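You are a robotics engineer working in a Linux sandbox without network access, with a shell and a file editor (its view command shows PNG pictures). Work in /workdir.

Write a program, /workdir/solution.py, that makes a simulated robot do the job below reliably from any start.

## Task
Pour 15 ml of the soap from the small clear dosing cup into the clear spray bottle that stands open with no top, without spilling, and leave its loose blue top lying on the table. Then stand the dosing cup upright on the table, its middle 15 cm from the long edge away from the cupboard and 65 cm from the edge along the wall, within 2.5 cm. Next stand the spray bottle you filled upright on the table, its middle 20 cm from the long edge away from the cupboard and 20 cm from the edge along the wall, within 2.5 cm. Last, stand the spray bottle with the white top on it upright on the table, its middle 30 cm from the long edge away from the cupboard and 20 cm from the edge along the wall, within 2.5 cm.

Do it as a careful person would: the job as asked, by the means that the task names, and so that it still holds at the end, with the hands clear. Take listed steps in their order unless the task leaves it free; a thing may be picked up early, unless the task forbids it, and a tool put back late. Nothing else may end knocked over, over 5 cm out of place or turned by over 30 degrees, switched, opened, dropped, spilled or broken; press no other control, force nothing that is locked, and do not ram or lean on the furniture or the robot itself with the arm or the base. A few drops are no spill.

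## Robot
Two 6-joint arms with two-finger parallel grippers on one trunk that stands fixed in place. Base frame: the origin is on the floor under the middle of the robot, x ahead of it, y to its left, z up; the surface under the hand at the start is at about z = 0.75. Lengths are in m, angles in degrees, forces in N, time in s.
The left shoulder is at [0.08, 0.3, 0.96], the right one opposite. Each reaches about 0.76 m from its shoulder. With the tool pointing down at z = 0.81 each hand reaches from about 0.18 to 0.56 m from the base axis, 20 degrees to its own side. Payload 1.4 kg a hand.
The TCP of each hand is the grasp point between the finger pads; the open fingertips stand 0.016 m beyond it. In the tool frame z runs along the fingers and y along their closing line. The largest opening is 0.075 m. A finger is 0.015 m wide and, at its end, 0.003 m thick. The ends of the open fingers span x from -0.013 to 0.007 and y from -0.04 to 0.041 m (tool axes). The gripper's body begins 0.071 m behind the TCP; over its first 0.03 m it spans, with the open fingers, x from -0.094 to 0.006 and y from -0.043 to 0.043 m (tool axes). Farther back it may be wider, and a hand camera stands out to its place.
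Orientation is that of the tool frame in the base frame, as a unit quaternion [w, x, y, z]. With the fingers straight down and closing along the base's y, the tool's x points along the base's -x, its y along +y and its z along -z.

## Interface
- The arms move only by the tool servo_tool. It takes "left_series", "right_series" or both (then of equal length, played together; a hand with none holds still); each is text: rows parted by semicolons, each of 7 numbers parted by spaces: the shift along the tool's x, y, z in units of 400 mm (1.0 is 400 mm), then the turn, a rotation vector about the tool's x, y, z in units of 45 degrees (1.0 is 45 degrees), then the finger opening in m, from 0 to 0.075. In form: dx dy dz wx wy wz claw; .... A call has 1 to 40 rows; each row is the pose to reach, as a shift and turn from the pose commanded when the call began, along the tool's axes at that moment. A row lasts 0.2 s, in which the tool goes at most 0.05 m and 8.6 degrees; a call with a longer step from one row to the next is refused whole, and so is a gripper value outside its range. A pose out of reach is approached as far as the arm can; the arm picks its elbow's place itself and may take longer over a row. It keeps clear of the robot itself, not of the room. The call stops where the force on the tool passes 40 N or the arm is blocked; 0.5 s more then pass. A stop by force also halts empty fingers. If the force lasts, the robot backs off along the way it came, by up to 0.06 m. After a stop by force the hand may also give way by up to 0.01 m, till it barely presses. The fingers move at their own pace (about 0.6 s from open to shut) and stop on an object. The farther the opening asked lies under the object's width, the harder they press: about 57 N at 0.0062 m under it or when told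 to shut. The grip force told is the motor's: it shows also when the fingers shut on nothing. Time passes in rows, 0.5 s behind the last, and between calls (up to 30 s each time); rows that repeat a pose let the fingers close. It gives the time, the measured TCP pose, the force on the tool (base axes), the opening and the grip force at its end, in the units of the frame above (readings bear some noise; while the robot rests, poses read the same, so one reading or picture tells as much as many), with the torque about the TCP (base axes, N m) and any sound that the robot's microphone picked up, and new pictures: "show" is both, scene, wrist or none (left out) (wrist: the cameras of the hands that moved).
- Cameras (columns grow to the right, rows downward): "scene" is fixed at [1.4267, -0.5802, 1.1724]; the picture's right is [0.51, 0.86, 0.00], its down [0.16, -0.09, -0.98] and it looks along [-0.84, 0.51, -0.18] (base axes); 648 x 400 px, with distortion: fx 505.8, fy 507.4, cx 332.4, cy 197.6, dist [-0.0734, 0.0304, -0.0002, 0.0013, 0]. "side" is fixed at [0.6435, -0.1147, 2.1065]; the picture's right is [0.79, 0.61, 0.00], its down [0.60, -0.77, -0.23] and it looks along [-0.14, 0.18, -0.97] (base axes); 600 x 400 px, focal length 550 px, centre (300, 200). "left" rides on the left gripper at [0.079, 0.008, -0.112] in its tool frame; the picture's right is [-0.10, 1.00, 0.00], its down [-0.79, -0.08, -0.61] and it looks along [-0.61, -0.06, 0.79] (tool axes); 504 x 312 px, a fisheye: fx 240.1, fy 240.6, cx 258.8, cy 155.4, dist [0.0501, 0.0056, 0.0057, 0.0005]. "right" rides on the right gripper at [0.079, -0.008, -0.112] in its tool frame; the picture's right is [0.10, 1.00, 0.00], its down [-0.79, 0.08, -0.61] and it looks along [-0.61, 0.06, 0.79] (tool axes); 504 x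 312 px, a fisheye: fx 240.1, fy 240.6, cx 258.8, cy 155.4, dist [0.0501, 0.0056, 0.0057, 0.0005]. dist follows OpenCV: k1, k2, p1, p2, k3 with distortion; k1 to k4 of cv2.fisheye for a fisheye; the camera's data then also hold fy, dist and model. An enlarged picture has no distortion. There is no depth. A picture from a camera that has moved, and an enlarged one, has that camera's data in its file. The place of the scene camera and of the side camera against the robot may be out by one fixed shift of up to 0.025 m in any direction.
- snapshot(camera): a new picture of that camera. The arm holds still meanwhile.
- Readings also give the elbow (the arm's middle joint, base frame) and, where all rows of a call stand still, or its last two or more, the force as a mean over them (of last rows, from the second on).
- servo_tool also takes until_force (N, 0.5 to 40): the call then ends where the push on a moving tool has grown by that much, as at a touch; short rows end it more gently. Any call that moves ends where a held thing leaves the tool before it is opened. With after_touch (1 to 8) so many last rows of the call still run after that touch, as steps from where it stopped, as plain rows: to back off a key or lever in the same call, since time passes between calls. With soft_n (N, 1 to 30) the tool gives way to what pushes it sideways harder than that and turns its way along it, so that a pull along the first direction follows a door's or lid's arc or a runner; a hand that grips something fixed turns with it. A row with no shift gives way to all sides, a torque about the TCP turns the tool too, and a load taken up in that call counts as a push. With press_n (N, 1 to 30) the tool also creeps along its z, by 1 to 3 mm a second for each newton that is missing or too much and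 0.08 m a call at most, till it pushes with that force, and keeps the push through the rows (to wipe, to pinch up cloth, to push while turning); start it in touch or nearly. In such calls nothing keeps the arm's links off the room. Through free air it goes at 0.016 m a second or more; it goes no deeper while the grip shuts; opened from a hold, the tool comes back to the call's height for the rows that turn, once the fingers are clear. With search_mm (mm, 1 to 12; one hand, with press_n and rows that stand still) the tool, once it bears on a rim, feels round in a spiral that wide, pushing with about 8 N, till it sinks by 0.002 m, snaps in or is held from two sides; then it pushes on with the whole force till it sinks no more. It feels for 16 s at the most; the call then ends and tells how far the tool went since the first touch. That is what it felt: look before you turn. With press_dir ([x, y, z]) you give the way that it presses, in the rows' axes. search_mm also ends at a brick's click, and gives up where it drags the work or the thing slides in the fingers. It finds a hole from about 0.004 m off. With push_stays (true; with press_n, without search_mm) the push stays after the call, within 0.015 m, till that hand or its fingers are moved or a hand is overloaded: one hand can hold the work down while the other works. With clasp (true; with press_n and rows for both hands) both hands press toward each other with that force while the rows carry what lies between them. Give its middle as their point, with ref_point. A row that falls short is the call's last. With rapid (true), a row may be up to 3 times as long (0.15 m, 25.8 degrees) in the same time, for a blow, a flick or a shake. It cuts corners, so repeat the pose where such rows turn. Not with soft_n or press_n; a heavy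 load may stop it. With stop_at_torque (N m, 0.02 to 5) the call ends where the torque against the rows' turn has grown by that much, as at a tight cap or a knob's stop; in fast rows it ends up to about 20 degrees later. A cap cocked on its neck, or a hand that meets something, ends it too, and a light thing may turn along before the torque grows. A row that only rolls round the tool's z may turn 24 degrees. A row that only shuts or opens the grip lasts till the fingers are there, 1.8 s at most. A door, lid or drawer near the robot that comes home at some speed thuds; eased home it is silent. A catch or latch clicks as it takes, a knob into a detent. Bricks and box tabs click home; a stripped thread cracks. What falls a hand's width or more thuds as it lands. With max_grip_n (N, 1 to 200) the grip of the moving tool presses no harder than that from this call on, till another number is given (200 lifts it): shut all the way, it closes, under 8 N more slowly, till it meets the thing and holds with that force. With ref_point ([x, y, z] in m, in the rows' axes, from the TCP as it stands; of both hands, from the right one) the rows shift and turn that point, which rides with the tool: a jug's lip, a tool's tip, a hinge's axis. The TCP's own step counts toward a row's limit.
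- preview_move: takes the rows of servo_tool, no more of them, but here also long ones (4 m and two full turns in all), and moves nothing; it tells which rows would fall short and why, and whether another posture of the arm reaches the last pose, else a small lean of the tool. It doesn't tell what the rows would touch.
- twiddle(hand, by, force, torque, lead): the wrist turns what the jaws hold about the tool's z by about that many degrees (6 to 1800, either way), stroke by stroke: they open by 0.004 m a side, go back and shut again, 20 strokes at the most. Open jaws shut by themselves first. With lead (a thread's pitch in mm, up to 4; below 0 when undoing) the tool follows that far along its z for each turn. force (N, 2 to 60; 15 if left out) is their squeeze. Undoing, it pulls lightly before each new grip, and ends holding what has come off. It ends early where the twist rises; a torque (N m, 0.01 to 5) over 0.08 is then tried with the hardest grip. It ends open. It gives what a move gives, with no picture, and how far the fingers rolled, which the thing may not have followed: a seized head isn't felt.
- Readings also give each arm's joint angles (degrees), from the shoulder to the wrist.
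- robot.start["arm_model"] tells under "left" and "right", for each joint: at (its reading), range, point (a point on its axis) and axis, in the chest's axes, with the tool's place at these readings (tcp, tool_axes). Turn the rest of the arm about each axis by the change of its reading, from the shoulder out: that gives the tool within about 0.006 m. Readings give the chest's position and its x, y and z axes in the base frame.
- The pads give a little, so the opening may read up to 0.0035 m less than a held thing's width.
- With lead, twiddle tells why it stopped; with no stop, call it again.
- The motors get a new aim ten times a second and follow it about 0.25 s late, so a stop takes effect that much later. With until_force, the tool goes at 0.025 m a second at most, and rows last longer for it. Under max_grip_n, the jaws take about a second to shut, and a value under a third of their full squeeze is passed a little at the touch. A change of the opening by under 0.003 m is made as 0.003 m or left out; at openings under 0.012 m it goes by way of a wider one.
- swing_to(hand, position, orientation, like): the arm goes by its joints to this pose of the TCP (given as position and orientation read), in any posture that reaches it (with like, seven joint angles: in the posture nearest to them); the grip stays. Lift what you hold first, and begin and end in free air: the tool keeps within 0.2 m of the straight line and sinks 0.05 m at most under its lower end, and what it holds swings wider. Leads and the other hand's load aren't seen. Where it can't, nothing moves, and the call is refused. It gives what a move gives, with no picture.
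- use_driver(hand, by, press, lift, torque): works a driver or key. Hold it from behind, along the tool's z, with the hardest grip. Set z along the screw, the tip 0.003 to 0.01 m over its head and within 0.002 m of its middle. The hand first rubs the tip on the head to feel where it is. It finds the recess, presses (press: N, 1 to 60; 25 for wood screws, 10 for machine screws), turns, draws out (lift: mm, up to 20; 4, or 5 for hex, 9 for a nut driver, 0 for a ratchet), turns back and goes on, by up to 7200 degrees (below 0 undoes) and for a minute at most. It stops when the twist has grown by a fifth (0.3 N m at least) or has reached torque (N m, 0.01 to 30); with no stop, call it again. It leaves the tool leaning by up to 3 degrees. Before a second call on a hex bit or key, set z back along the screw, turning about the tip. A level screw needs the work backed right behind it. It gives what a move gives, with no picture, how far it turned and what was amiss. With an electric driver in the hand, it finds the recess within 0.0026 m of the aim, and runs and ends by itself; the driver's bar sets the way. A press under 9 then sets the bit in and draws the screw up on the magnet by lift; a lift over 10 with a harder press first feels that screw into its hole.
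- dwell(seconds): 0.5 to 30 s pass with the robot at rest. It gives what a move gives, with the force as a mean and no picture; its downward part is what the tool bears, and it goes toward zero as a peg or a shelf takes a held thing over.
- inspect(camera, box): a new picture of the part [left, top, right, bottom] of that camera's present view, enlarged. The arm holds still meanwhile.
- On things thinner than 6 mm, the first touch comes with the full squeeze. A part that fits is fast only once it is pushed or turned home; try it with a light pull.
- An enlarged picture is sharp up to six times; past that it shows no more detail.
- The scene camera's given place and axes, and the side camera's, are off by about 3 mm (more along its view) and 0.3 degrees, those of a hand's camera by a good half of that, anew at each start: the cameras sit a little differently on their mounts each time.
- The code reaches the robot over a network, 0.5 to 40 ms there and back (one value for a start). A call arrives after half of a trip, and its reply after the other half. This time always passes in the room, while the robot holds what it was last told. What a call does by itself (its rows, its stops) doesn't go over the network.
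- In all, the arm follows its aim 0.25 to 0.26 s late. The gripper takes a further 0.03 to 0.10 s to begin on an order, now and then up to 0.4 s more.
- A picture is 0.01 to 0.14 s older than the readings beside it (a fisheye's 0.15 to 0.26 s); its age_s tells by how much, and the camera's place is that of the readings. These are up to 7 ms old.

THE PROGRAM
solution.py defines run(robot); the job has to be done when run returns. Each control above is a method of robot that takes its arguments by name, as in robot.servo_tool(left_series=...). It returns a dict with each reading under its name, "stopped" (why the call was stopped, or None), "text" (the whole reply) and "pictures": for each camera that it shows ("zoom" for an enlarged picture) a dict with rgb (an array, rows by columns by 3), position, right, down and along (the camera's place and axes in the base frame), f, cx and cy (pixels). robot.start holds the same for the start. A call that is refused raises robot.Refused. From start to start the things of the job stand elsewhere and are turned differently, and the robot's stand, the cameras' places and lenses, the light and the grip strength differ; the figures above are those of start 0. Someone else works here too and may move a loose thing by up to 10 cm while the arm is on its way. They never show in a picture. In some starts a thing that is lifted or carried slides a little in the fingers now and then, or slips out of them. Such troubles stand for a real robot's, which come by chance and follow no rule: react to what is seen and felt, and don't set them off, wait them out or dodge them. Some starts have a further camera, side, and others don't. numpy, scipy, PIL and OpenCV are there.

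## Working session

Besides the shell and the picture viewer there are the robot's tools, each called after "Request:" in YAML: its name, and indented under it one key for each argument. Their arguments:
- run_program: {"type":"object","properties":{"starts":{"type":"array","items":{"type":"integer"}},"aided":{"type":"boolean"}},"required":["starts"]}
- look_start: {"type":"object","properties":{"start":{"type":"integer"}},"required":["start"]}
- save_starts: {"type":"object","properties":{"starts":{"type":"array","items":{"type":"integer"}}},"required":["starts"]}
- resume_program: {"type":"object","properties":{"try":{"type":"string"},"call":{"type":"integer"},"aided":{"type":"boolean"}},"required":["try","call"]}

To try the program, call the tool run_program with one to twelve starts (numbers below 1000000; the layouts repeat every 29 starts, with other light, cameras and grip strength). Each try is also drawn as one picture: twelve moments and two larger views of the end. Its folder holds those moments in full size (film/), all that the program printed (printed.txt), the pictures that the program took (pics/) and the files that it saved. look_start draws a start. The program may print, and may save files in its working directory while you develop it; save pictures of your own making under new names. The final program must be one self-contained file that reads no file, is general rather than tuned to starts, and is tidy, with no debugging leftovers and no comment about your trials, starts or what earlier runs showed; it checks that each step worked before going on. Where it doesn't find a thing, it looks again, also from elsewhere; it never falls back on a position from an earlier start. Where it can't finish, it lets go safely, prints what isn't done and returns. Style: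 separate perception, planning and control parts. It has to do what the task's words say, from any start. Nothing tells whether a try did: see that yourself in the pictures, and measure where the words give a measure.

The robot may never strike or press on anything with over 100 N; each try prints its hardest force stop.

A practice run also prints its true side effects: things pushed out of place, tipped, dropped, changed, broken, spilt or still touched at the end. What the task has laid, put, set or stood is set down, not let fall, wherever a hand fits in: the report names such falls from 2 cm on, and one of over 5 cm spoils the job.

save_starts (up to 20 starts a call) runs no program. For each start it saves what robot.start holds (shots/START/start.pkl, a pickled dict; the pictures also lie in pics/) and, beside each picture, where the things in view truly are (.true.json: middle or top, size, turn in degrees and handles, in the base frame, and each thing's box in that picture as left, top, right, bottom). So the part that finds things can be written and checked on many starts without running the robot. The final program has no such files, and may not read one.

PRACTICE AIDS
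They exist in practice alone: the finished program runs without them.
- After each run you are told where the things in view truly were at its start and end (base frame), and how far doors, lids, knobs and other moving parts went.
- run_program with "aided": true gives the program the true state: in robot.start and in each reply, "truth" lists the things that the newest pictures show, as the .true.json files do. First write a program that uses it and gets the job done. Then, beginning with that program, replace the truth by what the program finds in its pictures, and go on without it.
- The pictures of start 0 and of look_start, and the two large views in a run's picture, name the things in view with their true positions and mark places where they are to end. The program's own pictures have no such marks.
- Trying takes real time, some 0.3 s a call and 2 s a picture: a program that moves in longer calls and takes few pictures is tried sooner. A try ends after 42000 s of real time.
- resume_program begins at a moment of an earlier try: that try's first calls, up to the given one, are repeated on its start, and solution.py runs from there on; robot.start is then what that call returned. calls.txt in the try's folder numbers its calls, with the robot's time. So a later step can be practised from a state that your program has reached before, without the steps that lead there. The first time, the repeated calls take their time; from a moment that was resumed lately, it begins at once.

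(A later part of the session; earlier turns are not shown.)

```bash
cd /workdir && cat src/1_geometry.py src/2_models.py
```

```text
"""Dose 15 ml of soap into the open spray bottle, then stand the cup and both bottles at their places.

Things are found by fitting their outlines to enlarged pictures. All places are given in the room
frame, which is the base frame as the fixed cameras see it; each arm learns from the pictures how its
readings relate to that frame. Lengths are in m, angles in radians and amounts in ml.
"""
import copy
import itertools
from collections import namedtuple

import cv2
import numpy as np
from scipy.spatial.distance import cdist
from scipy.spatial.transform import Rotation

DEG = np.pi / 180
UP = np.array([0.0, 0.0, 1.0])
TABLE_Z = 0.75


class Trouble(Exception):
    """A step did not work out, but may be tried again."""


# ---------------------------------------------------------------------------------------------------
# Geometry: poses are 4 x 4 matrices, alone or in stacks
# ---------------------------------------------------------------------------------------------------

def norm(v):
    return np.linalg.norm(v, axis=-1)


def unit(v):
    return v / (norm(v)[..., None] + 1e-12)


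def rot(vector):
    return Rotation.from_rotvec(np.reshape(vector, (-1, 3))).as_matrix().reshape(*np.shape(vector), 3)


def rotvec(R):
    return Rotation.from_matrix(R).as_rotvec()


def pose(place, R=np.eye(3)):
    T = np.zeros(np.broadcast_shapes(np.shape(place)[:-1], R.shape[:-2]) + (4, 4))
    T[..., :3, :3], T[..., :3, 3], T[..., 3, 3] = R, place, 1
    return T


def inv(T):
    return np.linalg.inv(T)


def apply(T, X):
    """Carry one point or an array of points by each pose."""
    X = np.asarray(X, float)
    moved = X @ np.swapaxes(T[..., :3, :3], -1, -2)
    return moved + (T[..., :3, 3] if X.ndim == 1 else T[..., None, :3, 3])


def turn_about(point, vector):
    R = rot(vector)
    return pose(point - R @ point, R)


def angle_about(axis, a, b):
    return np.arctan2(np.cross(a, b) @ axis, (a * b).sum(-1) - (a @ axis) * (b @ axis))


def direction(heading):
    return np.array([np.cos(heading), np.sin(heading), 0.0])


def heading_of(v):
    return np.arctan2(v[1], v[0])


def tilt_of(T):
    return np.arccos(np.clip(T[2, 2], -1, 1))


def table_grid(xs, ys):
    return np.stack(np.broadcast_arrays(xs[:, None], ys, TABLE_Z), -1)


def raised(T, level):
    return pose(UP * max(level - T[2, 3], 0)) @ T


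def scatter(shift, turn):
    """The covariance of a small motion: a shift and a turn, each alike in all directions."""
    return np.diag(np.repeat([shift, turn], 3) ** 2)


def align(A, B):
    """The motion with the least turn that lays a round thing's foot and axis at A onto those at B."""
    a, b = A[:3, 2], B[:3, 2]
    turn = unit(np.cross(a, b)) * np.arccos(np.clip(a @ b, -1, 1))
    return pose(B[:3, 3] - A[:3, 3]) @ turn_about(A[:3, 3], turn)


def between(A, B, step, turn, eased=False):
    """Poses on the straight way from A (left out) to B, no further apart than step and turn."""
    shift, vector = B[:3, 3] - A[:3, 3], rotvec(B[:3, :3] @ A[:3, :3].T)
    count = max(norm(shift) / step, norm(vector) / turn, 1e-6) * (np.pi / 2 if eased else 1)
    share = np.linspace(0, 1, int(np.ceil(count)) + 1)[1:, None]
    if eased:
        share = (1 - np.cos(np.pi * share)) / 2
    return pose(A[:3, 3] + share * shift, rot(share * vector) @ A[:3, :3])


def through(waypoints, step, turn, eased=False):
    return np.concatenate([between(A, B, step, turn, eased) for A, B in zip(waypoints, waypoints[1:])])


# ---------------------------------------------------------------------------------------------------
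# Models of the things and of the robot
# ---------------------------------------------------------------------------------------------------

def revolve(profile):
    """Circles of 60 points about the z axis, one for each (radius, height)."""
    r, z = np.transpose(profile)[:, :, None]
    a = np.linspace(0, 2 * np.pi, 60, endpoint=False)
    return np.stack([r * np.cos(a), r * np.sin(a), z + 0 * a], -1)


def arc(r, z, wide, high, start, stop):
    a = np.linspace(start, stop, 7) * DEG
    return list(zip(r + wide * np.cos(a), z + high * np.sin(a)))


class Shape:
    """A round vessel, given in mm: its outline, the circles that show as edges, and how it is held.

    A thick clear wall shows an edge at each of its faces, which lie so far outside the outline.
    """

    def __init__(self, name, outline, rings, grip_height, grip_force, wall=0.8, floor=1.1, faces=(0,)):
        self.name, self.grip_force = name, grip_force
        self.grip_height, self.wall, self.floor = grip_height / 1000, wall / 1000, floor / 1000
        self.outline, self.rings, self.faces = (np.array(mm) / 1000 for mm in (outline, rings, faces))
        self.radius, self.height = self.outline.max(0)
        self.middle = UP * self.height / 2
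        self.width = 2 * self.radius_at(self.grip_height)
        points, normals = [], []
        for a, b in zip(self.outline, self.outline[1:]):
            count = int(norm(b - a) / 0.002)
            for t in np.linspace(0, 1, count + 1) if count > 1 else [0.5]:
                points.append(a + t * (b - a))
                normals.append(unit(b - a)[::-1] * [1, -1])
        self.surface = np.concatenate([revolve(points), revolve(normals)], -1)

    def radius_at(self, z):
        return np.interp(z, self.outline[1:, 1], self.outline[1:, 0], 0, 0)

    def bore_at(self, z):
        return self.radius_at(np.maximum(z, self.floor)) - self.wall

    def volume_at(self, level):
        z = np.linspace(self.floor, max(level, self.floor), 200)
        return 1e6 * np.pi * np.mean(self.bore_at(z) ** 2) * np.ptp(z)

    def hull(self, T, margin):
        """Points round the thing at T, a margin away from it."""
        r = self.radius + margin
        return apply(T, revolve([(r, -margin), (r, self.height + margin)])[:, ::5].reshape(-1, 3))

    def spheres(self, T):
        """Spheres (x, y, z, radius) that stand in for the thing at T."""
        z = np.linspace(0.018, self.height - 0.7 * self.radius_at(self.height), 9)
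        return np.column_stack([apply(T, UP * z[:, None]), self.radius_at(z) + 0.001])

    def contour(self, T, eye):
        """Points on the edges that the thing at T shows to the eye, and the edges' normals."""
        eye = apply(inv(T), eye)
        surface = self.surface
        facing = (surface[..., 3:] * (eye - surface[..., :3])).sum(-1)
        parts = []
        for a, b, fa, fb in ((surface[:-1], surface[1:], facing[:-1], facing[1:]),
                             (surface, np.roll(surface, 1, 1), facing, np.roll(facing, 1, 1))):
            i = fa * fb < 0
            parts.append(a[i] + (b[i] - a[i]) * (fa[i] / (fa[i] - fb[i]))[:, None])
        edge = np.vstack(parts)
        ahead = edge[:, None, :3] + unit(eye - edge[:, None, :3]) * np.arange(0.004, 0.06, 0.004)[:, None]
        depth = self.radius_at(ahead[..., 2]) - norm(ahead[..., :2])
        X, N = np.hsplit(edge[depth.max(1) < 0.0005], 2)
        parts = [np.hstack([X + offset * unit(N), N]) for offset in self.faces]
        rings = np.vstack([self.rings, self.outline[1]]) if eye[2] < 0 else self.rings
        for (r, _), ring in zip(rings, revolve(rings)):
            ring = ring[::2 if r < 0.012 else 1]
            parts.append(np.hstack([ring, np.cross(np.cross(UP, ring), ring - eye)]))
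        edge = np.vstack(parts)
        return apply(T, edge[:, :3]), unit(edge[:, 3:]) @ T[:3, :3].T


CUP = Shape('dosing cup', [(0, 0), (19.3, 0), (24.7, 48)], [(24.6, 48)],
            grip_height=31, grip_force=7, wall=0.55, floor=0.8)
OPEN_BOTTLE = Shape('open spray bottle',
                    [(0, 0), *arc(16.5, 3.6, 3.6, 3.6, -90, 0), *arc(10.1, 81, 10, 9.7, 0, 90), (10.1, 105.5)],
                    [(9.8, 105.5), (7.5, 105.5), (16.6, 1.1), (10.2, 91.3)],
                    grip_height=58, grip_force=12, faces=(0.2, -0.6))
CAPPED_BOTTLE = Shape('spray bottle with the white top',
                      [(0, 0), *arc(13.1, 3.6, 3.6, 3.6, -90, 0), *arc(9.9, 66, 6.8, 9.3, 0, 70),
                       (12, 75), (12, 93), (10.3, 94), (10.1, 117.3)],
                      [(10.1, 117.3)], grip_height=52, grip_force=12)
SHAPES = (CUP, OPEN_BOTTLE, CAPPED_BOTTLE)

DOSE = 15.0
MENISCUS = 0.0012  # soap climbs a wall by so much
GOALS = {CUP: (0.15, 0.65), OPEN_BOTTLE: (0.20, 0.20), CAPPED_BOTTLE: (0.30, 0.20)}  # from long edge, from wall

MAX_OPENING = 0.075
WRIST = np.array([-0.044, 0.0, -0.166])  # in the tool frame


class ArmModel:
    """Kinematics of an arm: a swing about the vertical, three parallel joints and a wrist of two."""

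    def __init__(self, start, side):
        model = start['arm_model'][side]
        chest = pose(start['chest position'], np.transpose(start['chest axes']))
        turning = norm(np.array(model['axis'])) > 0
        self.rest = np.array(model['at'])[turning] * DEG
        self.low, self.high = np.array(model['range'])[turning].T * DEG
        self.points = apply(chest, np.array(model['point'])[turning])
        self.axes = unit(np.array(model['axis'])[turning] @ chest[:3, :3].T)
        self.rest_tool = chest @ pose(model['tcp'], rot(rotvec(np.transpose(model['tool_axes']))))
        self.wrist = self.points[5] + self.axes[5] * ((self.points[4] - self.points[5]) @ self.axes[5])
        self.inward = -np.sign(self.points[0, 1])

    def turn(self, joint, angle):
        return turn_about(self.points[joint], np.multiply.outer(angle, self.axes[joint]))

    def tool(self, q):
        T = self.rest_tool
        for joint in reversed(range(6)):
            T = self.turn(joint, q[..., joint] - self.rest[joint]) @ T
        return T

    def spheres(self, q):
        """Spheres along the links."""
        T, points = np.eye(4), []
        for joint in range(4):
            points.append(apply(T, self.points[joint]))
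            T = T @ self.turn(joint, q[joint] - self.rest[joint])
        centres = np.linspace(points, [*points[1:], apply(T, self.wrist)], 8).reshape(-1, 3)
        return np.column_stack([centres, np.full(len(centres), 0.038)])

    def joints(self, T):
        """Joint angles for tool poses, with the elbow up; not a number where out of reach."""
        P, A, n = self.points, self.axes, self.axes[1]
        M = T @ inv(self.rest_tool)
        swing = angle_about(A[0], self.wrist - P[0], apply(M, self.wrist) - P[0])
        M = self.turn(0, -swing) @ M
        pointing = M[..., :3, :3] @ A[5]
        yaw = np.sign(n @ np.cross(A[4], A[5])) * (np.arcsin(np.clip(pointing @ n, -1, 1)) - np.arcsin(A[5] @ n))
        yawed = self.turn(4, yaw)[..., :3, :3]
        pitch = angle_about(n, yawed @ A[5], pointing)
        pitched = self.turn(3, pitch)[..., :3, :3]
        roll = angle_about(A[5], A[4], inv(pitched @ yawed) @ M[..., :3, :3] @ A[4])
        span = apply(M, self.wrist) - pitched @ (self.wrist - P[3]) - P[1]
        upper, fore = P[2] - P[1], P[3] - P[2]
        bend = (norm(span) ** 2 - upper @ upper - fore @ fore) / (2 * norm(upper) * norm(fore))
        elbow = np.arccos(np.clip(bend, -1, 1)) - angle_about(n, upper, fore)
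        shoulder = angle_about(n, upper + self.turn(2, elbow)[..., :3, :3] @ fore, span)
        q = self.rest + np.stack([swing, shoulder, elbow, pitch - shoulder - elbow, yaw, roll], -1)
        return np.where(np.abs(bend)[..., None] <= 1, q, np.nan)


def hand_spheres(opening):
    """Spheres in the tool frame that cover fingers, body, camera and wrist."""
    fingers = [(x, side * (opening / 2 + y), z, r) for side in (-1, 1) for x, y, z, r in (
        (0, 0.001, 0.01, 0.006), (0.001, 0.003, -0.003, 0.007), (0, 0.007, -0.018, 0.009),
        (0, 0.012, -0.035, 0.01), (0, 0.018, -0.052, 0.011), (0, 0.022, -0.07, 0.012),
        (-0.016, 0.001, -0.006, 0.006), (-0.028, 0.001, -0.021, 0.006), (-0.044, 0.002, -0.036, 0.007),
        (-0.064, 0.002, -0.05, 0.008), (-0.084, 0.002, -0.061, 0.009), (-0.014, 0.004, -0.02, 0.008),
        (-0.022, 0.006, -0.037, 0.011), (-0.042, 0.004, -0.054, 0.012), (-0.018, 0.01, -0.057, 0.012))]
    body = [(x, y, -0.086, 0.017) for x in (-0.079, -0.056, -0.032, -0.009) for y in (-0.034, -0.012, 0.012, 0.034)]
    body += [(0.001, y, -0.076, 0.009) for y in np.linspace(-0.032, 0.032, 9)]
    camera = [(0.077, 0, -0.118, 0.022), (0.04, 0, -0.125, 0.012), (0.01, 0, -0.13, 0.012)]
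    return np.array(fingers + body + camera + [(-0.044, 0, -0.12, 0.035), (*WRIST, 0.055)])


def carried(T, spheres):
    return np.column_stack([apply(T, spheres[:, :3]), spheres[:, 3]])
```

```bash
cd /workdir && cat src/3_perception.py | head -420
```

```text
# ---------------------------------------------------------------------------------------------------
# Perception
# ---------------------------------------------------------------------------------------------------

SEARCH_AREA = table_grid(0.18 + 0.003 * np.arange(256), -0.55 + 0.003 * np.arange(352))
SEEN, RECOGNISED, CERTAIN = 0.55, 0.65, 0.8  # share of a thing's edges that show
NO_BLINDS = np.empty((0, 4))

Fit = namedtuple('Fit', 'pose score doubt view')


def camera_pose(picture):
    axes = np.column_stack([picture[k] for k in ('right', 'down', 'along')])
    return pose(picture['position'], rot(rotvec(axes)))


def in_sight(X, eye, blinds):
    """Which of the points no sphere hides from the eye."""
    centres = blinds[:, :3] - eye
    along = unit(X - eye) @ centres.T
    nearest = np.clip(along, 0, norm(X - eye)[:, None])
    hidden = norm(centres) ** 2 + nearest * (nearest - 2 * along) < blinds[:, 3] ** 2
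    return ~hidden[:, norm(centres) > 0.05].any(1)


class View:
    """An undistorted picture, its camera's pose in the room, and spheres that block the sight."""

    def __init__(self, picture, T, blinds=NO_BLINDS):
        self.rgb = picture['rgb'].astype(np.float32)
        self.f, self.centre = picture['f'], np.array([picture['cx'], picture['cy']])
        self.eye, self.axes, self.blinds = T[:3, 3], T[:3, :3], blinds
        self.fields = {}

    def project(self, X):
        d = (X - self.eye) @ self.axes
        return self.centre + self.f * d[..., :2] / np.maximum(d[..., 2:], 1e-3)

    def shows(self, X):
        pixels = self.project(X)
        return ((pixels > 1) & (pixels < np.array(self.rgb.shape[1::-1]) - 2)).all(-1)

    def contour(self, shape, T):
        """The part of a thing's contour that is not hidden."""
        X, N = shape.contour(T, self.eye)
        free = in_sight(X, self.eye, self.blinds) & self.shows(X)
        return (X[free], N[free]) if free.mean() > 0.2 else (X, N)

    def pixel_size(self, point):
        return max((point - self.eye) @ self.axes[:, 2] / self.f, 1e-4)

    def sample(self, image, X):
        return cv2.remap(image, self.project(X).astype(np.float32), None, cv2.INTER_LINEAR)

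    def tint(self, weights):
        """A mix of the colour channels that does not depend on the brightness."""
        rgb = cv2.GaussianBlur(self.rgb, (0, 0), 1)
        return rgb @ np.float32(weights) / (rgb.sum(2) + 10)

    def edges(self, point):
        """Sharp edges as vectors of doubled angle, up to 1 long, at a scale that suits the point."""
        sigma = round(2 * max(1.0, 0.0003 / self.pixel_size(point))) / 2
        if sigma not in self.fields:
            image = cv2.GaussianBlur(np.sqrt(self.rgb + 8), (0, 0), 0.9 * sigma)
            gx, gy = cv2.Sobel(image, -1, 1, 0), cv2.Sobel(image, -1, 0, 1)
            field = np.dstack([(gx * gx - gy * gy).sum(2), 2 * (gx * gy).sum(2)])
            size = np.sqrt(norm(field)) + 1e-4
            around = cv2.GaussianBlur(size, (0, 0), 4 * sigma)
            strength = np.tanh(np.maximum(size - 0.8 * around, 0) / (around + 1.5 * np.percentile(size, 40)))
            self.fields[sigma] = (field * (strength / size ** 2)[..., None]).astype(np.float32)
        return self.fields[sigma]

    def edge_directions(self, X, N):
        t = unit(self.project(X + 1e-3 * np.cross(N, X - self.eye)) - self.project(X))
        return np.stack([t[:, 1] ** 2 - t[:, 0] ** 2, -2 * t[:, 0] * t[:, 1]], -1)

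    def edge_match(self, X, N, offsets):
        """How well the picture shows each edge point, at each offset along its normal."""
        field = self.sample(self.edges(X.mean(0)), X[:, None] + N[:, None] * offsets[:, None])
        cosine = (unit(field) * self.edge_directions(X, N)[:, None]).sum(2)
        return norm(field) * np.maximum(cosine, 0) ** 4


def scan(view, contour, shifts, blur):
    """How well a contour matches the picture's edges at each shift."""
    X, N = (a[::2] for a in contour)
    middle = X.mean(0)
    field = cv2.GaussianBlur(view.edges(middle), (0, 0), max(blur / view.pixel_size(middle), 0.3))
    seen = view.sample(field, X + shifts.reshape(-1, 1, 3))
    return np.einsum('spk,pk->s', seen, view.edge_directions(X, N)).reshape(shifts.shape[:-1]) / len(X)


def peaks(score, size):
    return zip(*np.nonzero((score == cv2.dilate(score, np.ones((size, size)))) & (score > 0)))


def refine(view, shape, T, reach, lean):
    """Draw the pose onto the edges within reach; the thing's axis is expected to turn by no more than lean.

    The score is the share of the edges that show. The doubt is the covariance of a shift and of a turn
    about the thing's middle.
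    """
    axis = T[:3, 2]
    for width in np.geomspace(reach, 0.0004, 12):
        middle = apply(T, shape.middle)
        width = max(width, view.pixel_size(middle))
        offsets = np.linspace(-2.5, 2.5, 31) * width
        X, N = view.contour(shape, T)
        likely = view.edge_match(X, N, offsets) ** 3 * np.exp(-0.5 * (offsets / width) ** 2) + 1e-9
        support = likely.max(1) ** (1 / 3)
        weight = (support / (4 * width)) ** 2
        A = np.hstack([N, np.cross(X - middle, N)])
        evidence = A.T @ (A * weight[:, None])
        pull = 1.3 * A.T @ (weight * (likely @ offsets) / likely.sum(1))
        pull[3:] += np.cross(T[:3, 2], axis) / lean ** 2
        step = np.linalg.solve(evidence + inv(scatter(0.03, lean)), pull)
        T = pose(step[:3]) @ turn_about(middle, step[3:]) @ T
    depth = np.r_[0.015 * (middle - view.eye), 0, 0, 0]
    doubt = inv(evidence + np.eye(6)) + np.outer(depth, depth) + scatter(0.0003, 0.8 * DEG)
    return Fit(T, np.minimum(support / 0.4, 1).mean(), doubt, view)


def best_fit(view, shape, guesses, shifts, lean):
    """Try each guess at a pose with each shift of a grid, and refine the first guess and the best matches."""
    starts = [(np.inf, guesses[0])]
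    for T in guesses:
        score = scan(view, view.contour(shape, T), shifts, 0.0008)
        starts += [(score[i], pose(shifts[i]) @ T) for i in peaks(score, 5)]
    starts.sort(key=lambda start: -start[0])
    return max((refine(view, shape, T, 0.002, lean) for _, T in starts[:7]), key=lambda f: f.score)


def shift_grid(a, b, reach):
    span = np.arange(-reach, reach + 1e-6, 0.0015)
    return span[:, None, None] * a + span[:, None] * b


def fit(view, shape, expected, reach, lean):
    """The thing's best pose within reach of the expected one."""
    middle = apply(expected, shape.middle)
    ray, layer = unit(middle - view.eye), 0.05 * norm(middle - view.eye)
    across, layers = unit(np.cross(ray, view.axes[:, 1])), round(min(reach, 0.04) / layer)
    guesses = [pose(ray * depth * layer) @ turn_about(middle, ray * roll * lean) @ expected
               for roll in ((0, -1.5, 1.5) if lean > DEG else (0,))
               for depth in sorted(range(-layers, layers + 1), key=abs)]
    return best_fit(view, shape, guesses, shift_grid(across, np.cross(ray, across), reach), lean)


def fit_held(view, shape, before, hand):
    """The fit of a held thing: where it was, unless it fits clearly better slid or turned between the pads."""
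    jaws, axis = hand[:3, 1], before[:3, 2]
    guesses = [turn_about(hand[:3, 3], jaws * turn * DEG) @ before for turn in sorted(range(-18, 19, 3), key=abs)]
    near = refine(view, shape, before, 0.0007, DEG)
    far = best_fit(view, shape, guesses, shift_grid(axis, np.cross(jaws, axis), 0.018), DEG)
    return far if far.score > near.score + 0.12 else near


def likely_places(view, shape):
    """Places on the table where the picture may show the thing standing, the likeliest first."""
    cell, score = 32, np.zeros(SEARCH_AREA.shape[:2])
    for i, j in itertools.product(*(range(0, n, cell) for n in score.shape)):
        part = SEARCH_AREA[i:i + cell, j:j + cell]
        if view.shows(part + shape.middle).any():
            centre = part.mean((0, 1))
            score[i:i + cell, j:j + cell] = scan(view, shape.contour(pose(centre), view.eye), part - centre, 0.001)
    return [SEARCH_AREA[i] for i in sorted(peaks(score, 15), key=lambda i: -score[i])[:8]]


def discrepancy(shape, expected, found):
    """The shift of a thing's middle and the turn of its axis from where it was expected to its fit."""
    shift = apply(found.pose, shape.middle) - apply(expected, shape.middle)
    return np.r_[shift, rotvec(align(expected, found.pose)[:3, :3])]


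def standing(foot, eye):
    """The upright pose on the table that lies on the line of sight to a thing's foot."""
    return pose(eye + (foot - eye) * (TABLE_Z - eye[2]) / (foot[2] - eye[2]))


def soap_amount(found, shape):
    """The soap in a standing vessel, read off the far shore of its surface."""
    levels, band = np.arange(-0.002, 0.046, 0.0001), 10
    angles = heading_of(-apply(inv(found.pose), found.view.eye)) + np.linspace(-55, 55, 45) * DEG
    r = shape.bore_at(levels)[:, None]
    shores = np.dstack([r * np.cos(angles), r * np.sin(angles), levels[:, None] + 0 * angles])
    green = np.median(found.view.sample(found.view.tint([-1, 2, -1]), apply(found.pose, shores)), 1)
    drop = np.convolve(green, np.repeat([-1, 1], band) / band, 'valid')
    return shape.volume_at(levels[drop.argmax() + band] - MENISCUS) if drop.max() > 0.02 else 0.0


def wood_border(view, grid):
    """For each point of a grid on the table: the length of wood border that faces -x, and +y, there."""
    wood = view.tint([1, 0, -1])
    pixels, borders = view.project(grid), []
    for axis, sign in ((0, 1), (1, -1)):
        tangent, inward = unit(np.gradient(pixels, axis=1 - axis)), sign * np.gradient(pixels, axis=axis)
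        inward = 2 * unit(inward - tangent * (inward * tangent).sum(-1, keepdims=True))
        inside, outside = (cv2.remap(wood, np.float32(pixels + d), None, cv2.INTER_LINEAR, borderValue=np.nan)
                           for d in (inward, -inward))
        borders.append(np.nan_to_num(np.tanh((inside - outside) / 0.08)) * norm(grid[0, 1] - grid[0, 0]))
    return np.array(borders)


def find_table(views):
    """The pose of the table's near corner at the wall, with x along the wall, or None."""
    grid = table_grid(np.arange(0.12, 0.9, 0.003), np.arange(-0.4, 0.75, 0.003))

    def best_corner(yaw):
        R = rot(UP * yaw)
        long_edge, wall_edge = np.mean([wood_border(view, grid @ R.T) for view in views], 0)
        long_edge, wall_edge = long_edge.cumsum(1), wall_edge[::-1].cumsum(0)[::-1]
        i = np.unravel_index((long_edge + wall_edge).argmax(), long_edge.shape)
        return long_edge[i] + wall_edge[i], yaw, min(long_edge[i], wall_edge[i]), pose(R @ grid[i], R)

    yaw = 0
    for steps in (np.arange(-20, 21) * DEG, np.arange(-3, 4) * DEG / 4):
        _, yaw, seen, table = max(map(best_corner, yaw + steps))
    return table if seen > 0.05 else None


def find_clutter(views, table, poses):
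    """Points in whatever else is on the table: it stands out from the wood in all views that show it."""
    grid = table_grid(np.arange(0.08, 0.62, 0.01), np.arange(-0.95, -0.06, 0.01)).reshape(-1, 1, 3)
    columns = apply(table, grid + UP * (np.arange(0.01, 0.12, 0.01)[:, None] - TABLE_Z))
    seen = np.array([view.shows(columns) for view in views])
    filled = seen.any(0)
    for view, shown in zip(views, seen):
        green = cv2.GaussianBlur(view.rgb[..., 1], (0, 0), 1)
        wood = cv2.medianBlur(np.uint8(green), int(0.13 / view.pixel_size(columns.mean((0, 1)))) | 1)
        odd = np.uint8((green > 1.8 * wood) & (view.tint([1, 0, -1]) < 0.06))
        for shape, T in poses.items():
            cv2.fillConvexPoly(odd, cv2.convexHull(np.int32(view.project(shape.hull(T, 0.005)))), 0)
        filled &= (view.sample(cv2.dilate(odd, np.ones((3, 3))), columns) > 0) | ~shown
    return columns[np.logical_and.accumulate(filled, 1)]


class Camera:
    """Takes enlarged pictures of given parts of the room. It is fixed, or rides on an arm."""

    def __init__(self, robot, name, arm=None):
        self.robot, self.name, self.arm = robot, name, arm
        self.lens = robot.start['pictures'][name]
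        self.size = np.array(self.lens['rgb'].shape[1::-1])
        self.mount = inv(arm.pose if arm else np.eye(4)) @ camera_pose(self.lens)
        self.error, self.lean = (0.005, 3 * DEG) if arm else (0.0015, 0.3 * DEG)  # how far off it shows things

    @property
    def pose(self):
        return self.arm.pose @ self.mount if self.arm else self.mount

    def is_above(self, T):
        return unit(self.pose[:3, 3] - T[:3, 3])[2] > 0.8

    def centred(self, seen, point):
        """A fixed copy of the camera, shifted so that what it has seen lies in line with the point."""
        twin, ray = copy.copy(self), unit(seen - self.pose[:3, 3])
        twin.arm, twin.error, twin.mount = None, 0.0004, pose(np.cross(ray, np.cross(ray, seen - point))) @ self.pose
        return twin

    def pixels(self, X):
        d = apply(inv(self.pose), X)
        angle = np.arctan2(norm(d[:, :2]), d[:, 2])
        t = angle if self.lens.get('model') == 'fisheye' else np.tan(np.minimum(angle, 1))
        k1, k2 = self.lens.get('dist', (0, 0))[:2]
        radius = self.lens['f'] * t * (1 + k1 * t ** 2 + k2 * t ** 4)
        return unit(d[:, :2]) * radius[:, None] + [self.lens['cx'], self.lens['cy']]

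    def enlarge(self, low, high, blinds=NO_BLINDS):
        box = [int(v) for v in (*np.maximum(low, 0), *np.minimum(high, self.size))]
        return View(self.robot.inspect(camera=self.name, box=box)['pictures']['zoom'], self.pose, blinds)

    def look(self, X, blinds=NO_BLINDS):
        """A view that holds these points, or None if their middle lies outside the picture."""
        pixels = self.pixels(X)
        middle = (pixels.min(0) + pixels.max(0)) / 2
        half = np.maximum(np.ptp(pixels, axis=0), self.size.min() / 6) / 2
        inside = ((middle > 0) & (middle < self.size)).all()
        return self.enlarge(middle - half, middle + half, blinds) if inside else None

    def overview(self, zoom):
        """One large view of the table, put together from enlarged parts."""
        size, f = self.size * zoom, self.lens['f'] * zoom
        centre = np.array([self.lens['cx'], self.lens['cy']]) * zoom
        canvas = np.zeros((size[1], size[0], 3), np.float32)
        tiles = self.pixels(SEARCH_AREA[::8, ::8].reshape(-1, 3)) * zoom // self.size
        for tile in np.unique(tiles[((tiles >= 0) & (tiles < zoom)).all(1)], axis=0):
            part = self.enlarge(tile * self.size / zoom - 5, (tile + 1) * self.size / zoom + 5)
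            M = np.column_stack([np.eye(2) * f / part.f, centre - part.centre * f / part.f])
            cv2.warpAffine(part.rgb, M, size.tolist(), canvas, borderMode=cv2.BORDER_TRANSPARENT)
        return View(dict(rgb=canvas, f=f, cx=centre[0], cy=centre[1]), self.pose)

    def measure(self, shape, expected, reach, lean, blinds):
        """The thing's fit in a new picture, or None if it is hidden or not near the expected pose."""
        eye = self.pose[:3, 3]
        if in_sight(shape.contour(expected, eye)[0], eye, blinds).mean() < 0.3:
            return None
        view = self.look(shape.hull(expected, reach + 0.005), blinds)
        found = view and fit(view, shape, expected, reach, lean)
        return found if found and found.score > SEEN else None

    def search(self, shape, overview, blinds):
        """The thing's fit wherever it stands, or None; its likeliest places get a closer look."""
        guesses = [fit(overview, shape, pose(place), 0.003, self.lean) for place in likely_places(overview, shape)]
        fits = []
        for guess in sorted(guesses, key=lambda f: -f.score)[:3]:
            found = self.measure(shape, guess.pose, 0.008, self.lean, blinds)
            if found and found.score > RECOGNISED and abs(found.pose[2, 3] - TABLE_Z) < 0.05:
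                fits.append(found)
                if found.score > CERTAIN:
                    break
        return max(fits, key=lambda f: f.score, default=None)


class Room:
    """What is known of the table and of the things that stand on it."""

    def __init__(self, robot, arms):
        self.cameras = [Camera(robot, name) for name in ('scene', 'side') if name in robot.start['pictures']]
        self.arms, self.aligned = arms, set()
        self.poses, self.table, self.clutter = {}, None, np.empty((0, 3))

    def place(self, from_long_edge, from_wall):
        return apply(self.table, [from_long_edge, -from_wall, 0])

    def missing(self):
        return [shape for shape in SHAPES if shape not in self.poses]

    def all_poses(self):
        return {**self.poses, **{arm.load: arm.load_pose for arm in self.arms if arm.load}}

    def onlookers(self, busy=None):
        """The fixed cameras and those of the hands that are not busy."""
        return self.cameras + [arm.camera for arm in self.arms if arm is not busy]

    def blinds(self, shape):
        """Spheres for all that may hide the thing: the arms and the other things."""
        others = [other.spheres(T) for other, T in self.all_poses().items() if other is not shape]
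        return np.vstack(others + [arm.spheres for arm in self.arms])

    def measure(self, camera, shape, reach):
        lean = camera.lean if shape in self.poses else 5 * DEG
        return camera.measure(shape, self.all_poses()[shape], reach, lean, self.blinds(shape))

    def sight(self, arm, shape, reach):
        """Correct the hand's pose by its camera's fit of a standing thing. Tells whether it shows the thing."""
        found = self.measure(arm.camera, shape, reach)
        return bool(found) and arm.learn(shape, self.poses[shape], found, hand=-1)

    def orient(self, arm, shapes):
        """Correct the hand's pose by those of the things that its camera shows. Tells whether there are any."""
        seen = False
        for shape in sorted(shapes, key=lambda shape: norm(self.poses[shape][:3, 3] - arm.pose[:3, 3])):
            seen |= self.sight(arm, shape, 0.03 if seen else 0.07)
        return seen

    def survey(self):
        """Find the things and the table afresh, and shift the fixed cameras so that they agree on them."""
        self.poses, views = {}, []
        for camera in self.cameras:
            view = camera.overview(3)
            fits = {shape: camera.search(shape, view, self.blinds(shape)) for shape in SHAPES}
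            feet, shift = {shape: found.pose[:3, 3] for shape, found in fits.items() if found}, np.zeros(3)
            if feet and camera not in self.aligned:
                errors = [self.poses[shape][:3, 3] - foot for shape, foot in feet.items() if shape in self.poses]
                errors = [error for error in errors if norm(error) < 0.06]
                shift = np.median(errors or [UP * (TABLE_Z - foot[2]) for foot in feet.values()], 0)
                camera.mount, view.eye = pose(shift) @ camera.mount, view.eye + shift
                self.aligned.add(camera)
            for shape, foot in feet.items():
                self.poses.setdefault(shape, standing(foot + shift, view.eye))
            views.append(view)
        if self.table is None:
            self.table = find_table(views)

    def search(self, arm):
        """Look for what is still missing with a hand's camera."""
        self.orient(arm, self.poses)
        view = arm.camera.overview(3)
        for shape in self.missing():
            found = arm.camera.search(shape, view, self.blinds(shape))
            if found:
                self.poses[shape] = pose(np.r_[found.pose[:2, 3], TABLE_Z])
        if self.table is None:
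            self.table = find_table([view])

    def follow(self, shape, cameras):
        """The pose of a standing thing where it was or round about, or None if no camera shows it."""
        for camera in cameras:
            found = self.measure(camera, shape, 0.01 + 3 * camera.error)
            if found and found.score > RECOGNISED:
                return standing(found.pose[:3, 3], found.view.eye)
        around = apply(self.poses[shape], revolve([(0.15, 0), (0.15, shape.height)]).reshape(-1, 3))
        for camera in cameras:
            view = camera.look(around)
            found = view and camera.search(shape, view, self.blinds(shape))
            if found and norm(found.pose[:2, 3] - self.poses[shape][:2, 3]) < 0.15:
                return standing(found.pose[:3, 3], found.view.eye)
        return None

    def update(self, busy=None):
        """Look at all that stands again. Tells how far each thing that is in sight has moved."""
        before = dict(self.poses)
        seen = {shape: T for shape in before if (T := self.follow(shape, self.cameras)) is not None}
        self.poses.update(seen)
        for arm in self.arms:
            if arm is not busy and before.keys() - seen.keys() and self.orient(arm, seen):
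                for shape in before.keys() - seen.keys():
                    if (T := self.follow(shape, [arm.camera])) is not None:
                        seen[shape] = T if norm(T[:3, 3] - before[shape][:3, 3]) > 0.02 else before[shape]
                self.poses.update(seen)
        self.clutter = find_clutter([camera.overview(1) for camera in self.cameras], self.table, self.all_poses())
        return {shape: norm(T[:3, 3] - before[shape][:3, 3]) for shape, T in seen.items()}

    def amount_in(self, shape):
        cameras = [camera for camera in self.onlookers() if not camera.is_above(self.poses[shape])]
        fits = [self.measure(camera, shape, 0.008) for camera in cameras
                if not camera.arm or self.sight(camera.arm, shape, 0.07)]
        amounts = [soap_amount(found, shape) for found in fits if found]
        if not amounts:
            raise Trouble(f'the level in the {shape.name} is not seen')
```

```bash
cd /workdir && sed -n 420,440p src/3_perception.py; cat src/4_planning.py
```

```text
            raise Trouble(f'the level in the {shape.name} is not seen')
        return np.median(amounts)

    def height_of(self, arm):
        """How high the arm's load hangs: where the line of sight to its foot passes over its place."""
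        T = arm.load_pose
        for camera in self.onlookers(arm):
            found = not camera.is_above(T) and self.measure(camera, arm.load, 0.012)
            if found:
                eye, ray = found.view.eye, found.pose[:3, 3] - found.view.eye
                return eye[2] + ray[2] * norm(T[:2, 3] - eye[:2]) / norm(ray[:2]) - TABLE_Z
        return T[2, 3] - TABLE_Z


# ---------------------------------------------------------------------------------------------------
# Planning
# ---------------------------------------------------------------------------------------------------

LIP = np.array([CUP.radius, 0.0, CUP.height])  # in the frame of a cup that pours along its x
CURL = 0.0055  # soap curls back under the lip by so much
CLING = 8 * DEG  # soap needs so much more tilt to run off than to reach the lip
TRAIL = 1.6  # so much soap is still on its way down when the pouring ends
GAP = 0.008  # between the cup's wall and the bottle's rim
EASY = 0.5  # a plan that costs more is worth moving a thing for

Plan = namedtuple('Plan', 'cost choice')
NO_PLAN = Plan(np.inf, None)


def cheapest(plans):
    return min([NO_PLAN, *plans], key=lambda plan: plan.cost)


def chosen(plan, purpose):
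    if plan.cost == np.inf:
        raise Trouble(f'there is no clear way to {purpose}')
    return plan.choice


def penalty(margin, comfort):
    """Nothing for a comfortable margin, 1 for none, and infinite beyond."""
    return np.where(margin >= 0, np.maximum(1 - margin / comfort, 0) ** 2, np.inf)


def strain(arm, way):
    """The cost of a way of the hand for bringing joints near their limits or the elbow near straight."""
    q, model = arm.joints(way), arm.model
    margins = np.minimum((q - model.low) / DEG - [5, 5, 24, 5, 8, 10], (model.high - q) / DEG - [5, 5, 8, 5, 8, 10])
    return penalty(margins.min(-2), np.array([10, 10, 25, 15, 40, 12])).sum(-1)


def opening_for(shape):
    return min(2 * shape.radius + 0.026, MAX_OPENING)


def hand_axes(heading, pitch):
    """The tool's axes with level jaws, pointing along the heading and down by the pitch."""
    return rot(UP * heading) @ rot([0, np.pi / 2 + pitch, 0])


def hold_for(shape, pitch):
    """The thing's pose in the tool frame when it is taken from the side."""
    return inv(pose(UP * shape.grip_height, hand_axes(0, pitch)))


def clearance(shape, hold):
    """How far the open hand stays above the table when the thing that it holds stands there."""
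    spheres = carried(inv(hold), hand_spheres(opening_for(shape)))
    return np.min(spheres[:, 2] - spheres[:, 3])


def for_standing(shape, hold):
    """The hold to reckon with in standing a thing.

    If it has slid so far that the hand would meet the table first, it may lean a little and stay just above.
    """
    holds = {lean: turn_about(hold[:3, 3], [0, lean * DEG, 0]) @ hold for lean in range(-4, 5)}
    lacks = {lean: max(0.003 - clearance(shape, T), 0) for lean, T in holds.items()}
    lean = min(holds, key=lambda lean: lacks[lean] + 0.001 * abs(lean))
    return holds[lean] @ pose(-UP * lacks[lean])


def approach(hand):
    """The way to a grasp: over the table with the thing in the hand camera's view, before it, and at it."""
    heading = heading_of(hand[:3, 2])
    over = np.r_[hand[:2, 3], TABLE_Z + 0.17] - 0.09 * direction(heading)
    return [pose(over, hand_axes(heading, 55 * DEG)), hand @ pose([0, 0, -0.065]), hand]


def lookout(model, turn=0):
    """A pose close to the arm's base and above the things, from which the hand's camera overlooks them."""
    place = np.r_[model.points[0, :2], TABLE_Z + 0.21] + 0.26 * direction(model.inward * (12 + turn) * DEG)
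    return pose(place, hand_axes(model.inward * 30 * DEG, 40 * DEG))


def retreat(arm):
    """Waypoints to the arm's lookout: backward from between the things as far as needed, and up."""
    home = lookout(arm.model)
    for distance in (0.05, 0.1) if arm.pose[2, 3] < TABLE_Z + 0.12 else ():
        back = arm.pose @ pose([0, 0, -distance])
        waypoints = [back, raised(back, TABLE_Z + 0.19), home]
        if np.isfinite(arm.joints(through(waypoints, 0.02, 5 * DEG))).all():
            return waypoints
    return [raised(arm.pose, TABLE_Z + 0.16), home]


class Pour(namedtuple('Pour', 'bottle heading spin')):
    """A way to pour: toward the heading, with the hand turned by spin about the cup's axis."""

    def cup(self, tilt, gap):
        """The cup's pose at a tilt, with its wall the gap above the bottle's rim."""
        slope = np.pi / 2 - tilt - np.arctan2(CUP.radius - CUP.radius_at(0), CUP.height)
        overhang = OPEN_BOTTLE.radius_at(OPEN_BOTTLE.height) + CURL
        height = OPEN_BOTTLE.height + gap + np.clip(overhang * np.tan(slope), 0, CUP.height)
        lip = apply(self.bottle, UP * height) + CURL * direction(self.heading)
        return pose(lip, rot(UP * self.heading) @ rot([0, tilt, 0])) @ pose(-LIP, rot(UP * self.spin))

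    def sweep(self, tilts, gaps):
        """The cup's poses from one tilt and gap to another."""
        count = int(np.ptp(tilts) / (6 * DEG)) + 2
        return np.array([self.cup(*stage) for stage in zip(np.linspace(*tilts, count), np.linspace(*gaps, count))])

    @property
    def lip(self):
        return rot(UP * -self.spin) @ LIP


def brimming_tilt(amount):
    """The tilt at which this amount of soap stands level with the cup's lip."""
    step = 0.0004
    x, z = np.meshgrid(np.arange(-CUP.radius, CUP.radius, step), np.arange(CUP.floor + step / 2, CUP.height, step))
    cells = 2e6 * step ** 2 * np.sqrt(np.maximum(CUP.bore_at(z) ** 2 - x ** 2, 0)).ravel()
    tilts = np.arctan2(CUP.height - z, CUP.bore_at(CUP.height) - x).ravel()
    order = np.argsort(-tilts)
    return np.interp(max(amount, 0.1), cells[order].cumsum(), tilts[order])


class Planner:
    """Weighs the arms' moves among things that stand at the given poses."""

    def __init__(self, room, poses):
        self.room, self.poses = room, poses
        self.things = {shape: shape.spheres(T) for shape, T in poses.items()}

    def supposing(self, shape, place):
        return Planner(self.room, {**self.poses, shape: pose(place)})

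    def without(self, shape):
        return Planner(self.room, {other: T for other, T in self.poses.items() if other is not shape})

    def crowding(self, arm, way, spheres, comfort, target=None):
        """The cost of taking the spheres along the way for coming near the wall, the other hand or a thing."""
        centres, radii = apply(way, spheres[:, :3]).reshape(-1, 3), np.tile(spheres[:, 3], len(way))
        cost = penalty(np.min(-apply(inv(self.room.table), centres)[:, 1] - radii), 0.05)
        obstacles = {**self.things, **{other: other.parked for other in self.room.arms if other is not arm}}
        for obstacle, others in obstacles.items():
            gap = np.min(cdist(centres, others[:, :3]) - others[:, 3] - radii[:, None])
            cost += penalty(gap - 0.002, 0.005 if obstacle is target else comfort)
        clutter = self.room.clutter
        near = ((clutter > centres.min(0) - 0.05) & (clutter < centres.max(0) + 0.05)).all(1)
        return cost + min(penalty(np.min(cdist(centres, clutter[near]) - radii[:, None], initial=1), 0.02), 3)

    def stand(self, arm, shape, place, hold):
        """The hand's pose at a thing that stands at the place, such that it gets there and away."""
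        hands = pose(place, rot(UP * np.arange(0, 360, 8)[:, None] * DEG)) @ inv(hold)
        there, spheres, plans = self.supposing(shape, place), hand_spheres(opening_for(shape)), []
        for hand in hands[strain(arm, hands[:, None]) < np.inf]:
            way = through(approach(hand), 0.02, np.pi)
            slant = 1 - np.cos(heading_of(hand[:3, 2]) - heading_of(place - arm.model.points[0]))
            plans.append(Plan(strain(arm, way) + there.crowding(arm, way, spheres, 0.025, shape) + 0.2 * slant, hand))
        return cheapest(plans)

    def put(self, arm, shape, place, hold):
        cost, hand = self.stand(arm, shape, place, hold)
        return Plan(cost + self.without(shape).crowding(arm, pose([place]), shape.spheres(np.eye(4)), 0.02), hand)

    def route(self, arm, goal):
        """Waypoints for carrying the arm's load to the goal, as direct and as low as the things allow."""
        start, spheres = arm.pose, np.vstack([hand_spheres(arm.width), arm.load.spheres(arm.hold)])
        turn = rotvec(goal[:3, :3] @ start[:3, :3].T)
        middle = pose((start[:3, 3] + goal[:3, 3]) / 2, rot(turn / 2) @ start[:3, :3])
        aside = direction(heading_of(goal[:3, 3] - start[:3, 3]) + np.pi / 2)
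        plans = []
        for lift, detour in itertools.product(np.arange(0, 0.19, 0.03), np.arange(-0.15, 0.16, 0.05)):
            level = min(start[2, 3], goal[2, 3]) + lift
            waypoints = [raised(T, level) for T in (start, pose(aside * detour) @ middle, goal)] + [goal]
            way = through([start, *waypoints], 0.012, 5 * DEG)
            far = np.minimum(norm(way[:, :2, 3] - start[:2, 3]), norm(way[:, :2, 3] - goal[:2, 3])) > 0.03
            cost = min(self.crowding(arm, way, spheres, 0.015), 10) + 4 * lift + abs(detour)
            cost += 2 * self.crowding(arm, way[far], spheres, 0.04) if far.any() else 0
            if np.isfinite(arm.joints(way)).all():
                plans.append(Plan(cost + min(strain(arm, way), 5), waypoints))
        return cheapest(plans)

    def pouring(self, arm, hold, pour, first, last):
        """The cost of one way to pour, given the brimming tilts before and after."""
        running = pour.sweep((first, last + CLING + 3 * DEG), (GAP, GAP)) @ inv(hold)
        way = np.concatenate([pour.sweep((0, first), (0.03, 0.03)) @ inv(hold), running])
        cost = strain(arm, way) + self.crowding(arm, way, hand_spheres(CUP.width), 0.02, OPEN_BOTTLE)
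        cost += self.without(OPEN_BOTTLE).crowding(arm, way, CUP.spheres(hold), 0.02)
        # The wrist's play tips over where its yaw passes the middle, which must not happen over the bottle.
        return cost + penalty(np.abs(arm.joints(running)[:, 4] - np.pi / 2).min(), 12 * DEG)

    def pour(self, arm, hold, first, last):
        bottle, plans = self.poses[OPEN_BOTTLE], []
        outward, inward = heading_of(bottle[:3, 3] - arm.model.points[0]), arm.model.inward
        for across, spin in itertools.product(range(55, 116, 10), (35, 45, 55)):
            pour = Pour(bottle, outward + inward * across * DEG, -inward * spin * DEG)
            cost = self.pouring(arm, hold, pour, first, last)
            plans.append(Plan(cost + ((across - 85) / 100) ** 2 + ((spin - 45) / 50) ** 2, pour))
        return cheapest(plans)

    def grasp(self, shape, use):
        """The arm and the hand's pose for taking a thing; use tells what a hold will then cost the arm."""
        plans = []
        for arm, pitch in itertools.product(self.room.arms, range(25, 51, 5)):
            hold = hold_for(shape, pitch * DEG)
            cost, hand = self.stand(arm, shape, self.poses[shape][:3, 3], hold)
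            cost += penalty(clearance(shape, hold), 0.015) + ((pitch - 39) / 30) ** 2
            if cost < np.inf:
                plans.append(Plan(cost + use(arm, hold), (arm, hand)))
        return cheapest(plans)

    def carry(self, shape, place):
        return self.grasp(shape, lambda arm, hold: self.put(arm, shape, place, hold).cost)

    def dosing(self, first, last):
        """The grasp of the cup for pouring and for standing it at its goal afterwards."""
        rest, goal = self.without(CUP), self.room.place(*GOALS[CUP])
        return self.grasp(CUP, lambda arm, hold: rest.pour(arm, hold, first, last).cost
                          + min(rest.put(arm, CUP, goal, hold).cost, 2))

    def spots(self, near):
        """Places in the middle of the table where a thing may stand for a while, the nearest first."""
        grid = itertools.product(np.arange(0.08, 0.33, 0.06), np.arange(0.33, 0.72, 0.06))
        return sorted((self.room.place(*where) for where in grid), key=lambda spot: norm(spot - near))

    def rearrangement(self, shapes, step):
        """Which thing to stand where, so that the step (a function of a planner) becomes easy."""
        plans = []
        for shape in shapes:
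            for spot in self.spots(self.poses[shape][:3, 3]):
                cost = step(self.supposing(shape, spot)).cost
                if cost < cheapest(plans).cost:
                    plans.append(Plan(cost + self.carry(shape, spot).cost / 3, (shape, spot)))
                if cheapest(plans).cost < EASY / 2:
                    return cheapest(plans)
        return cheapest(plans)
```

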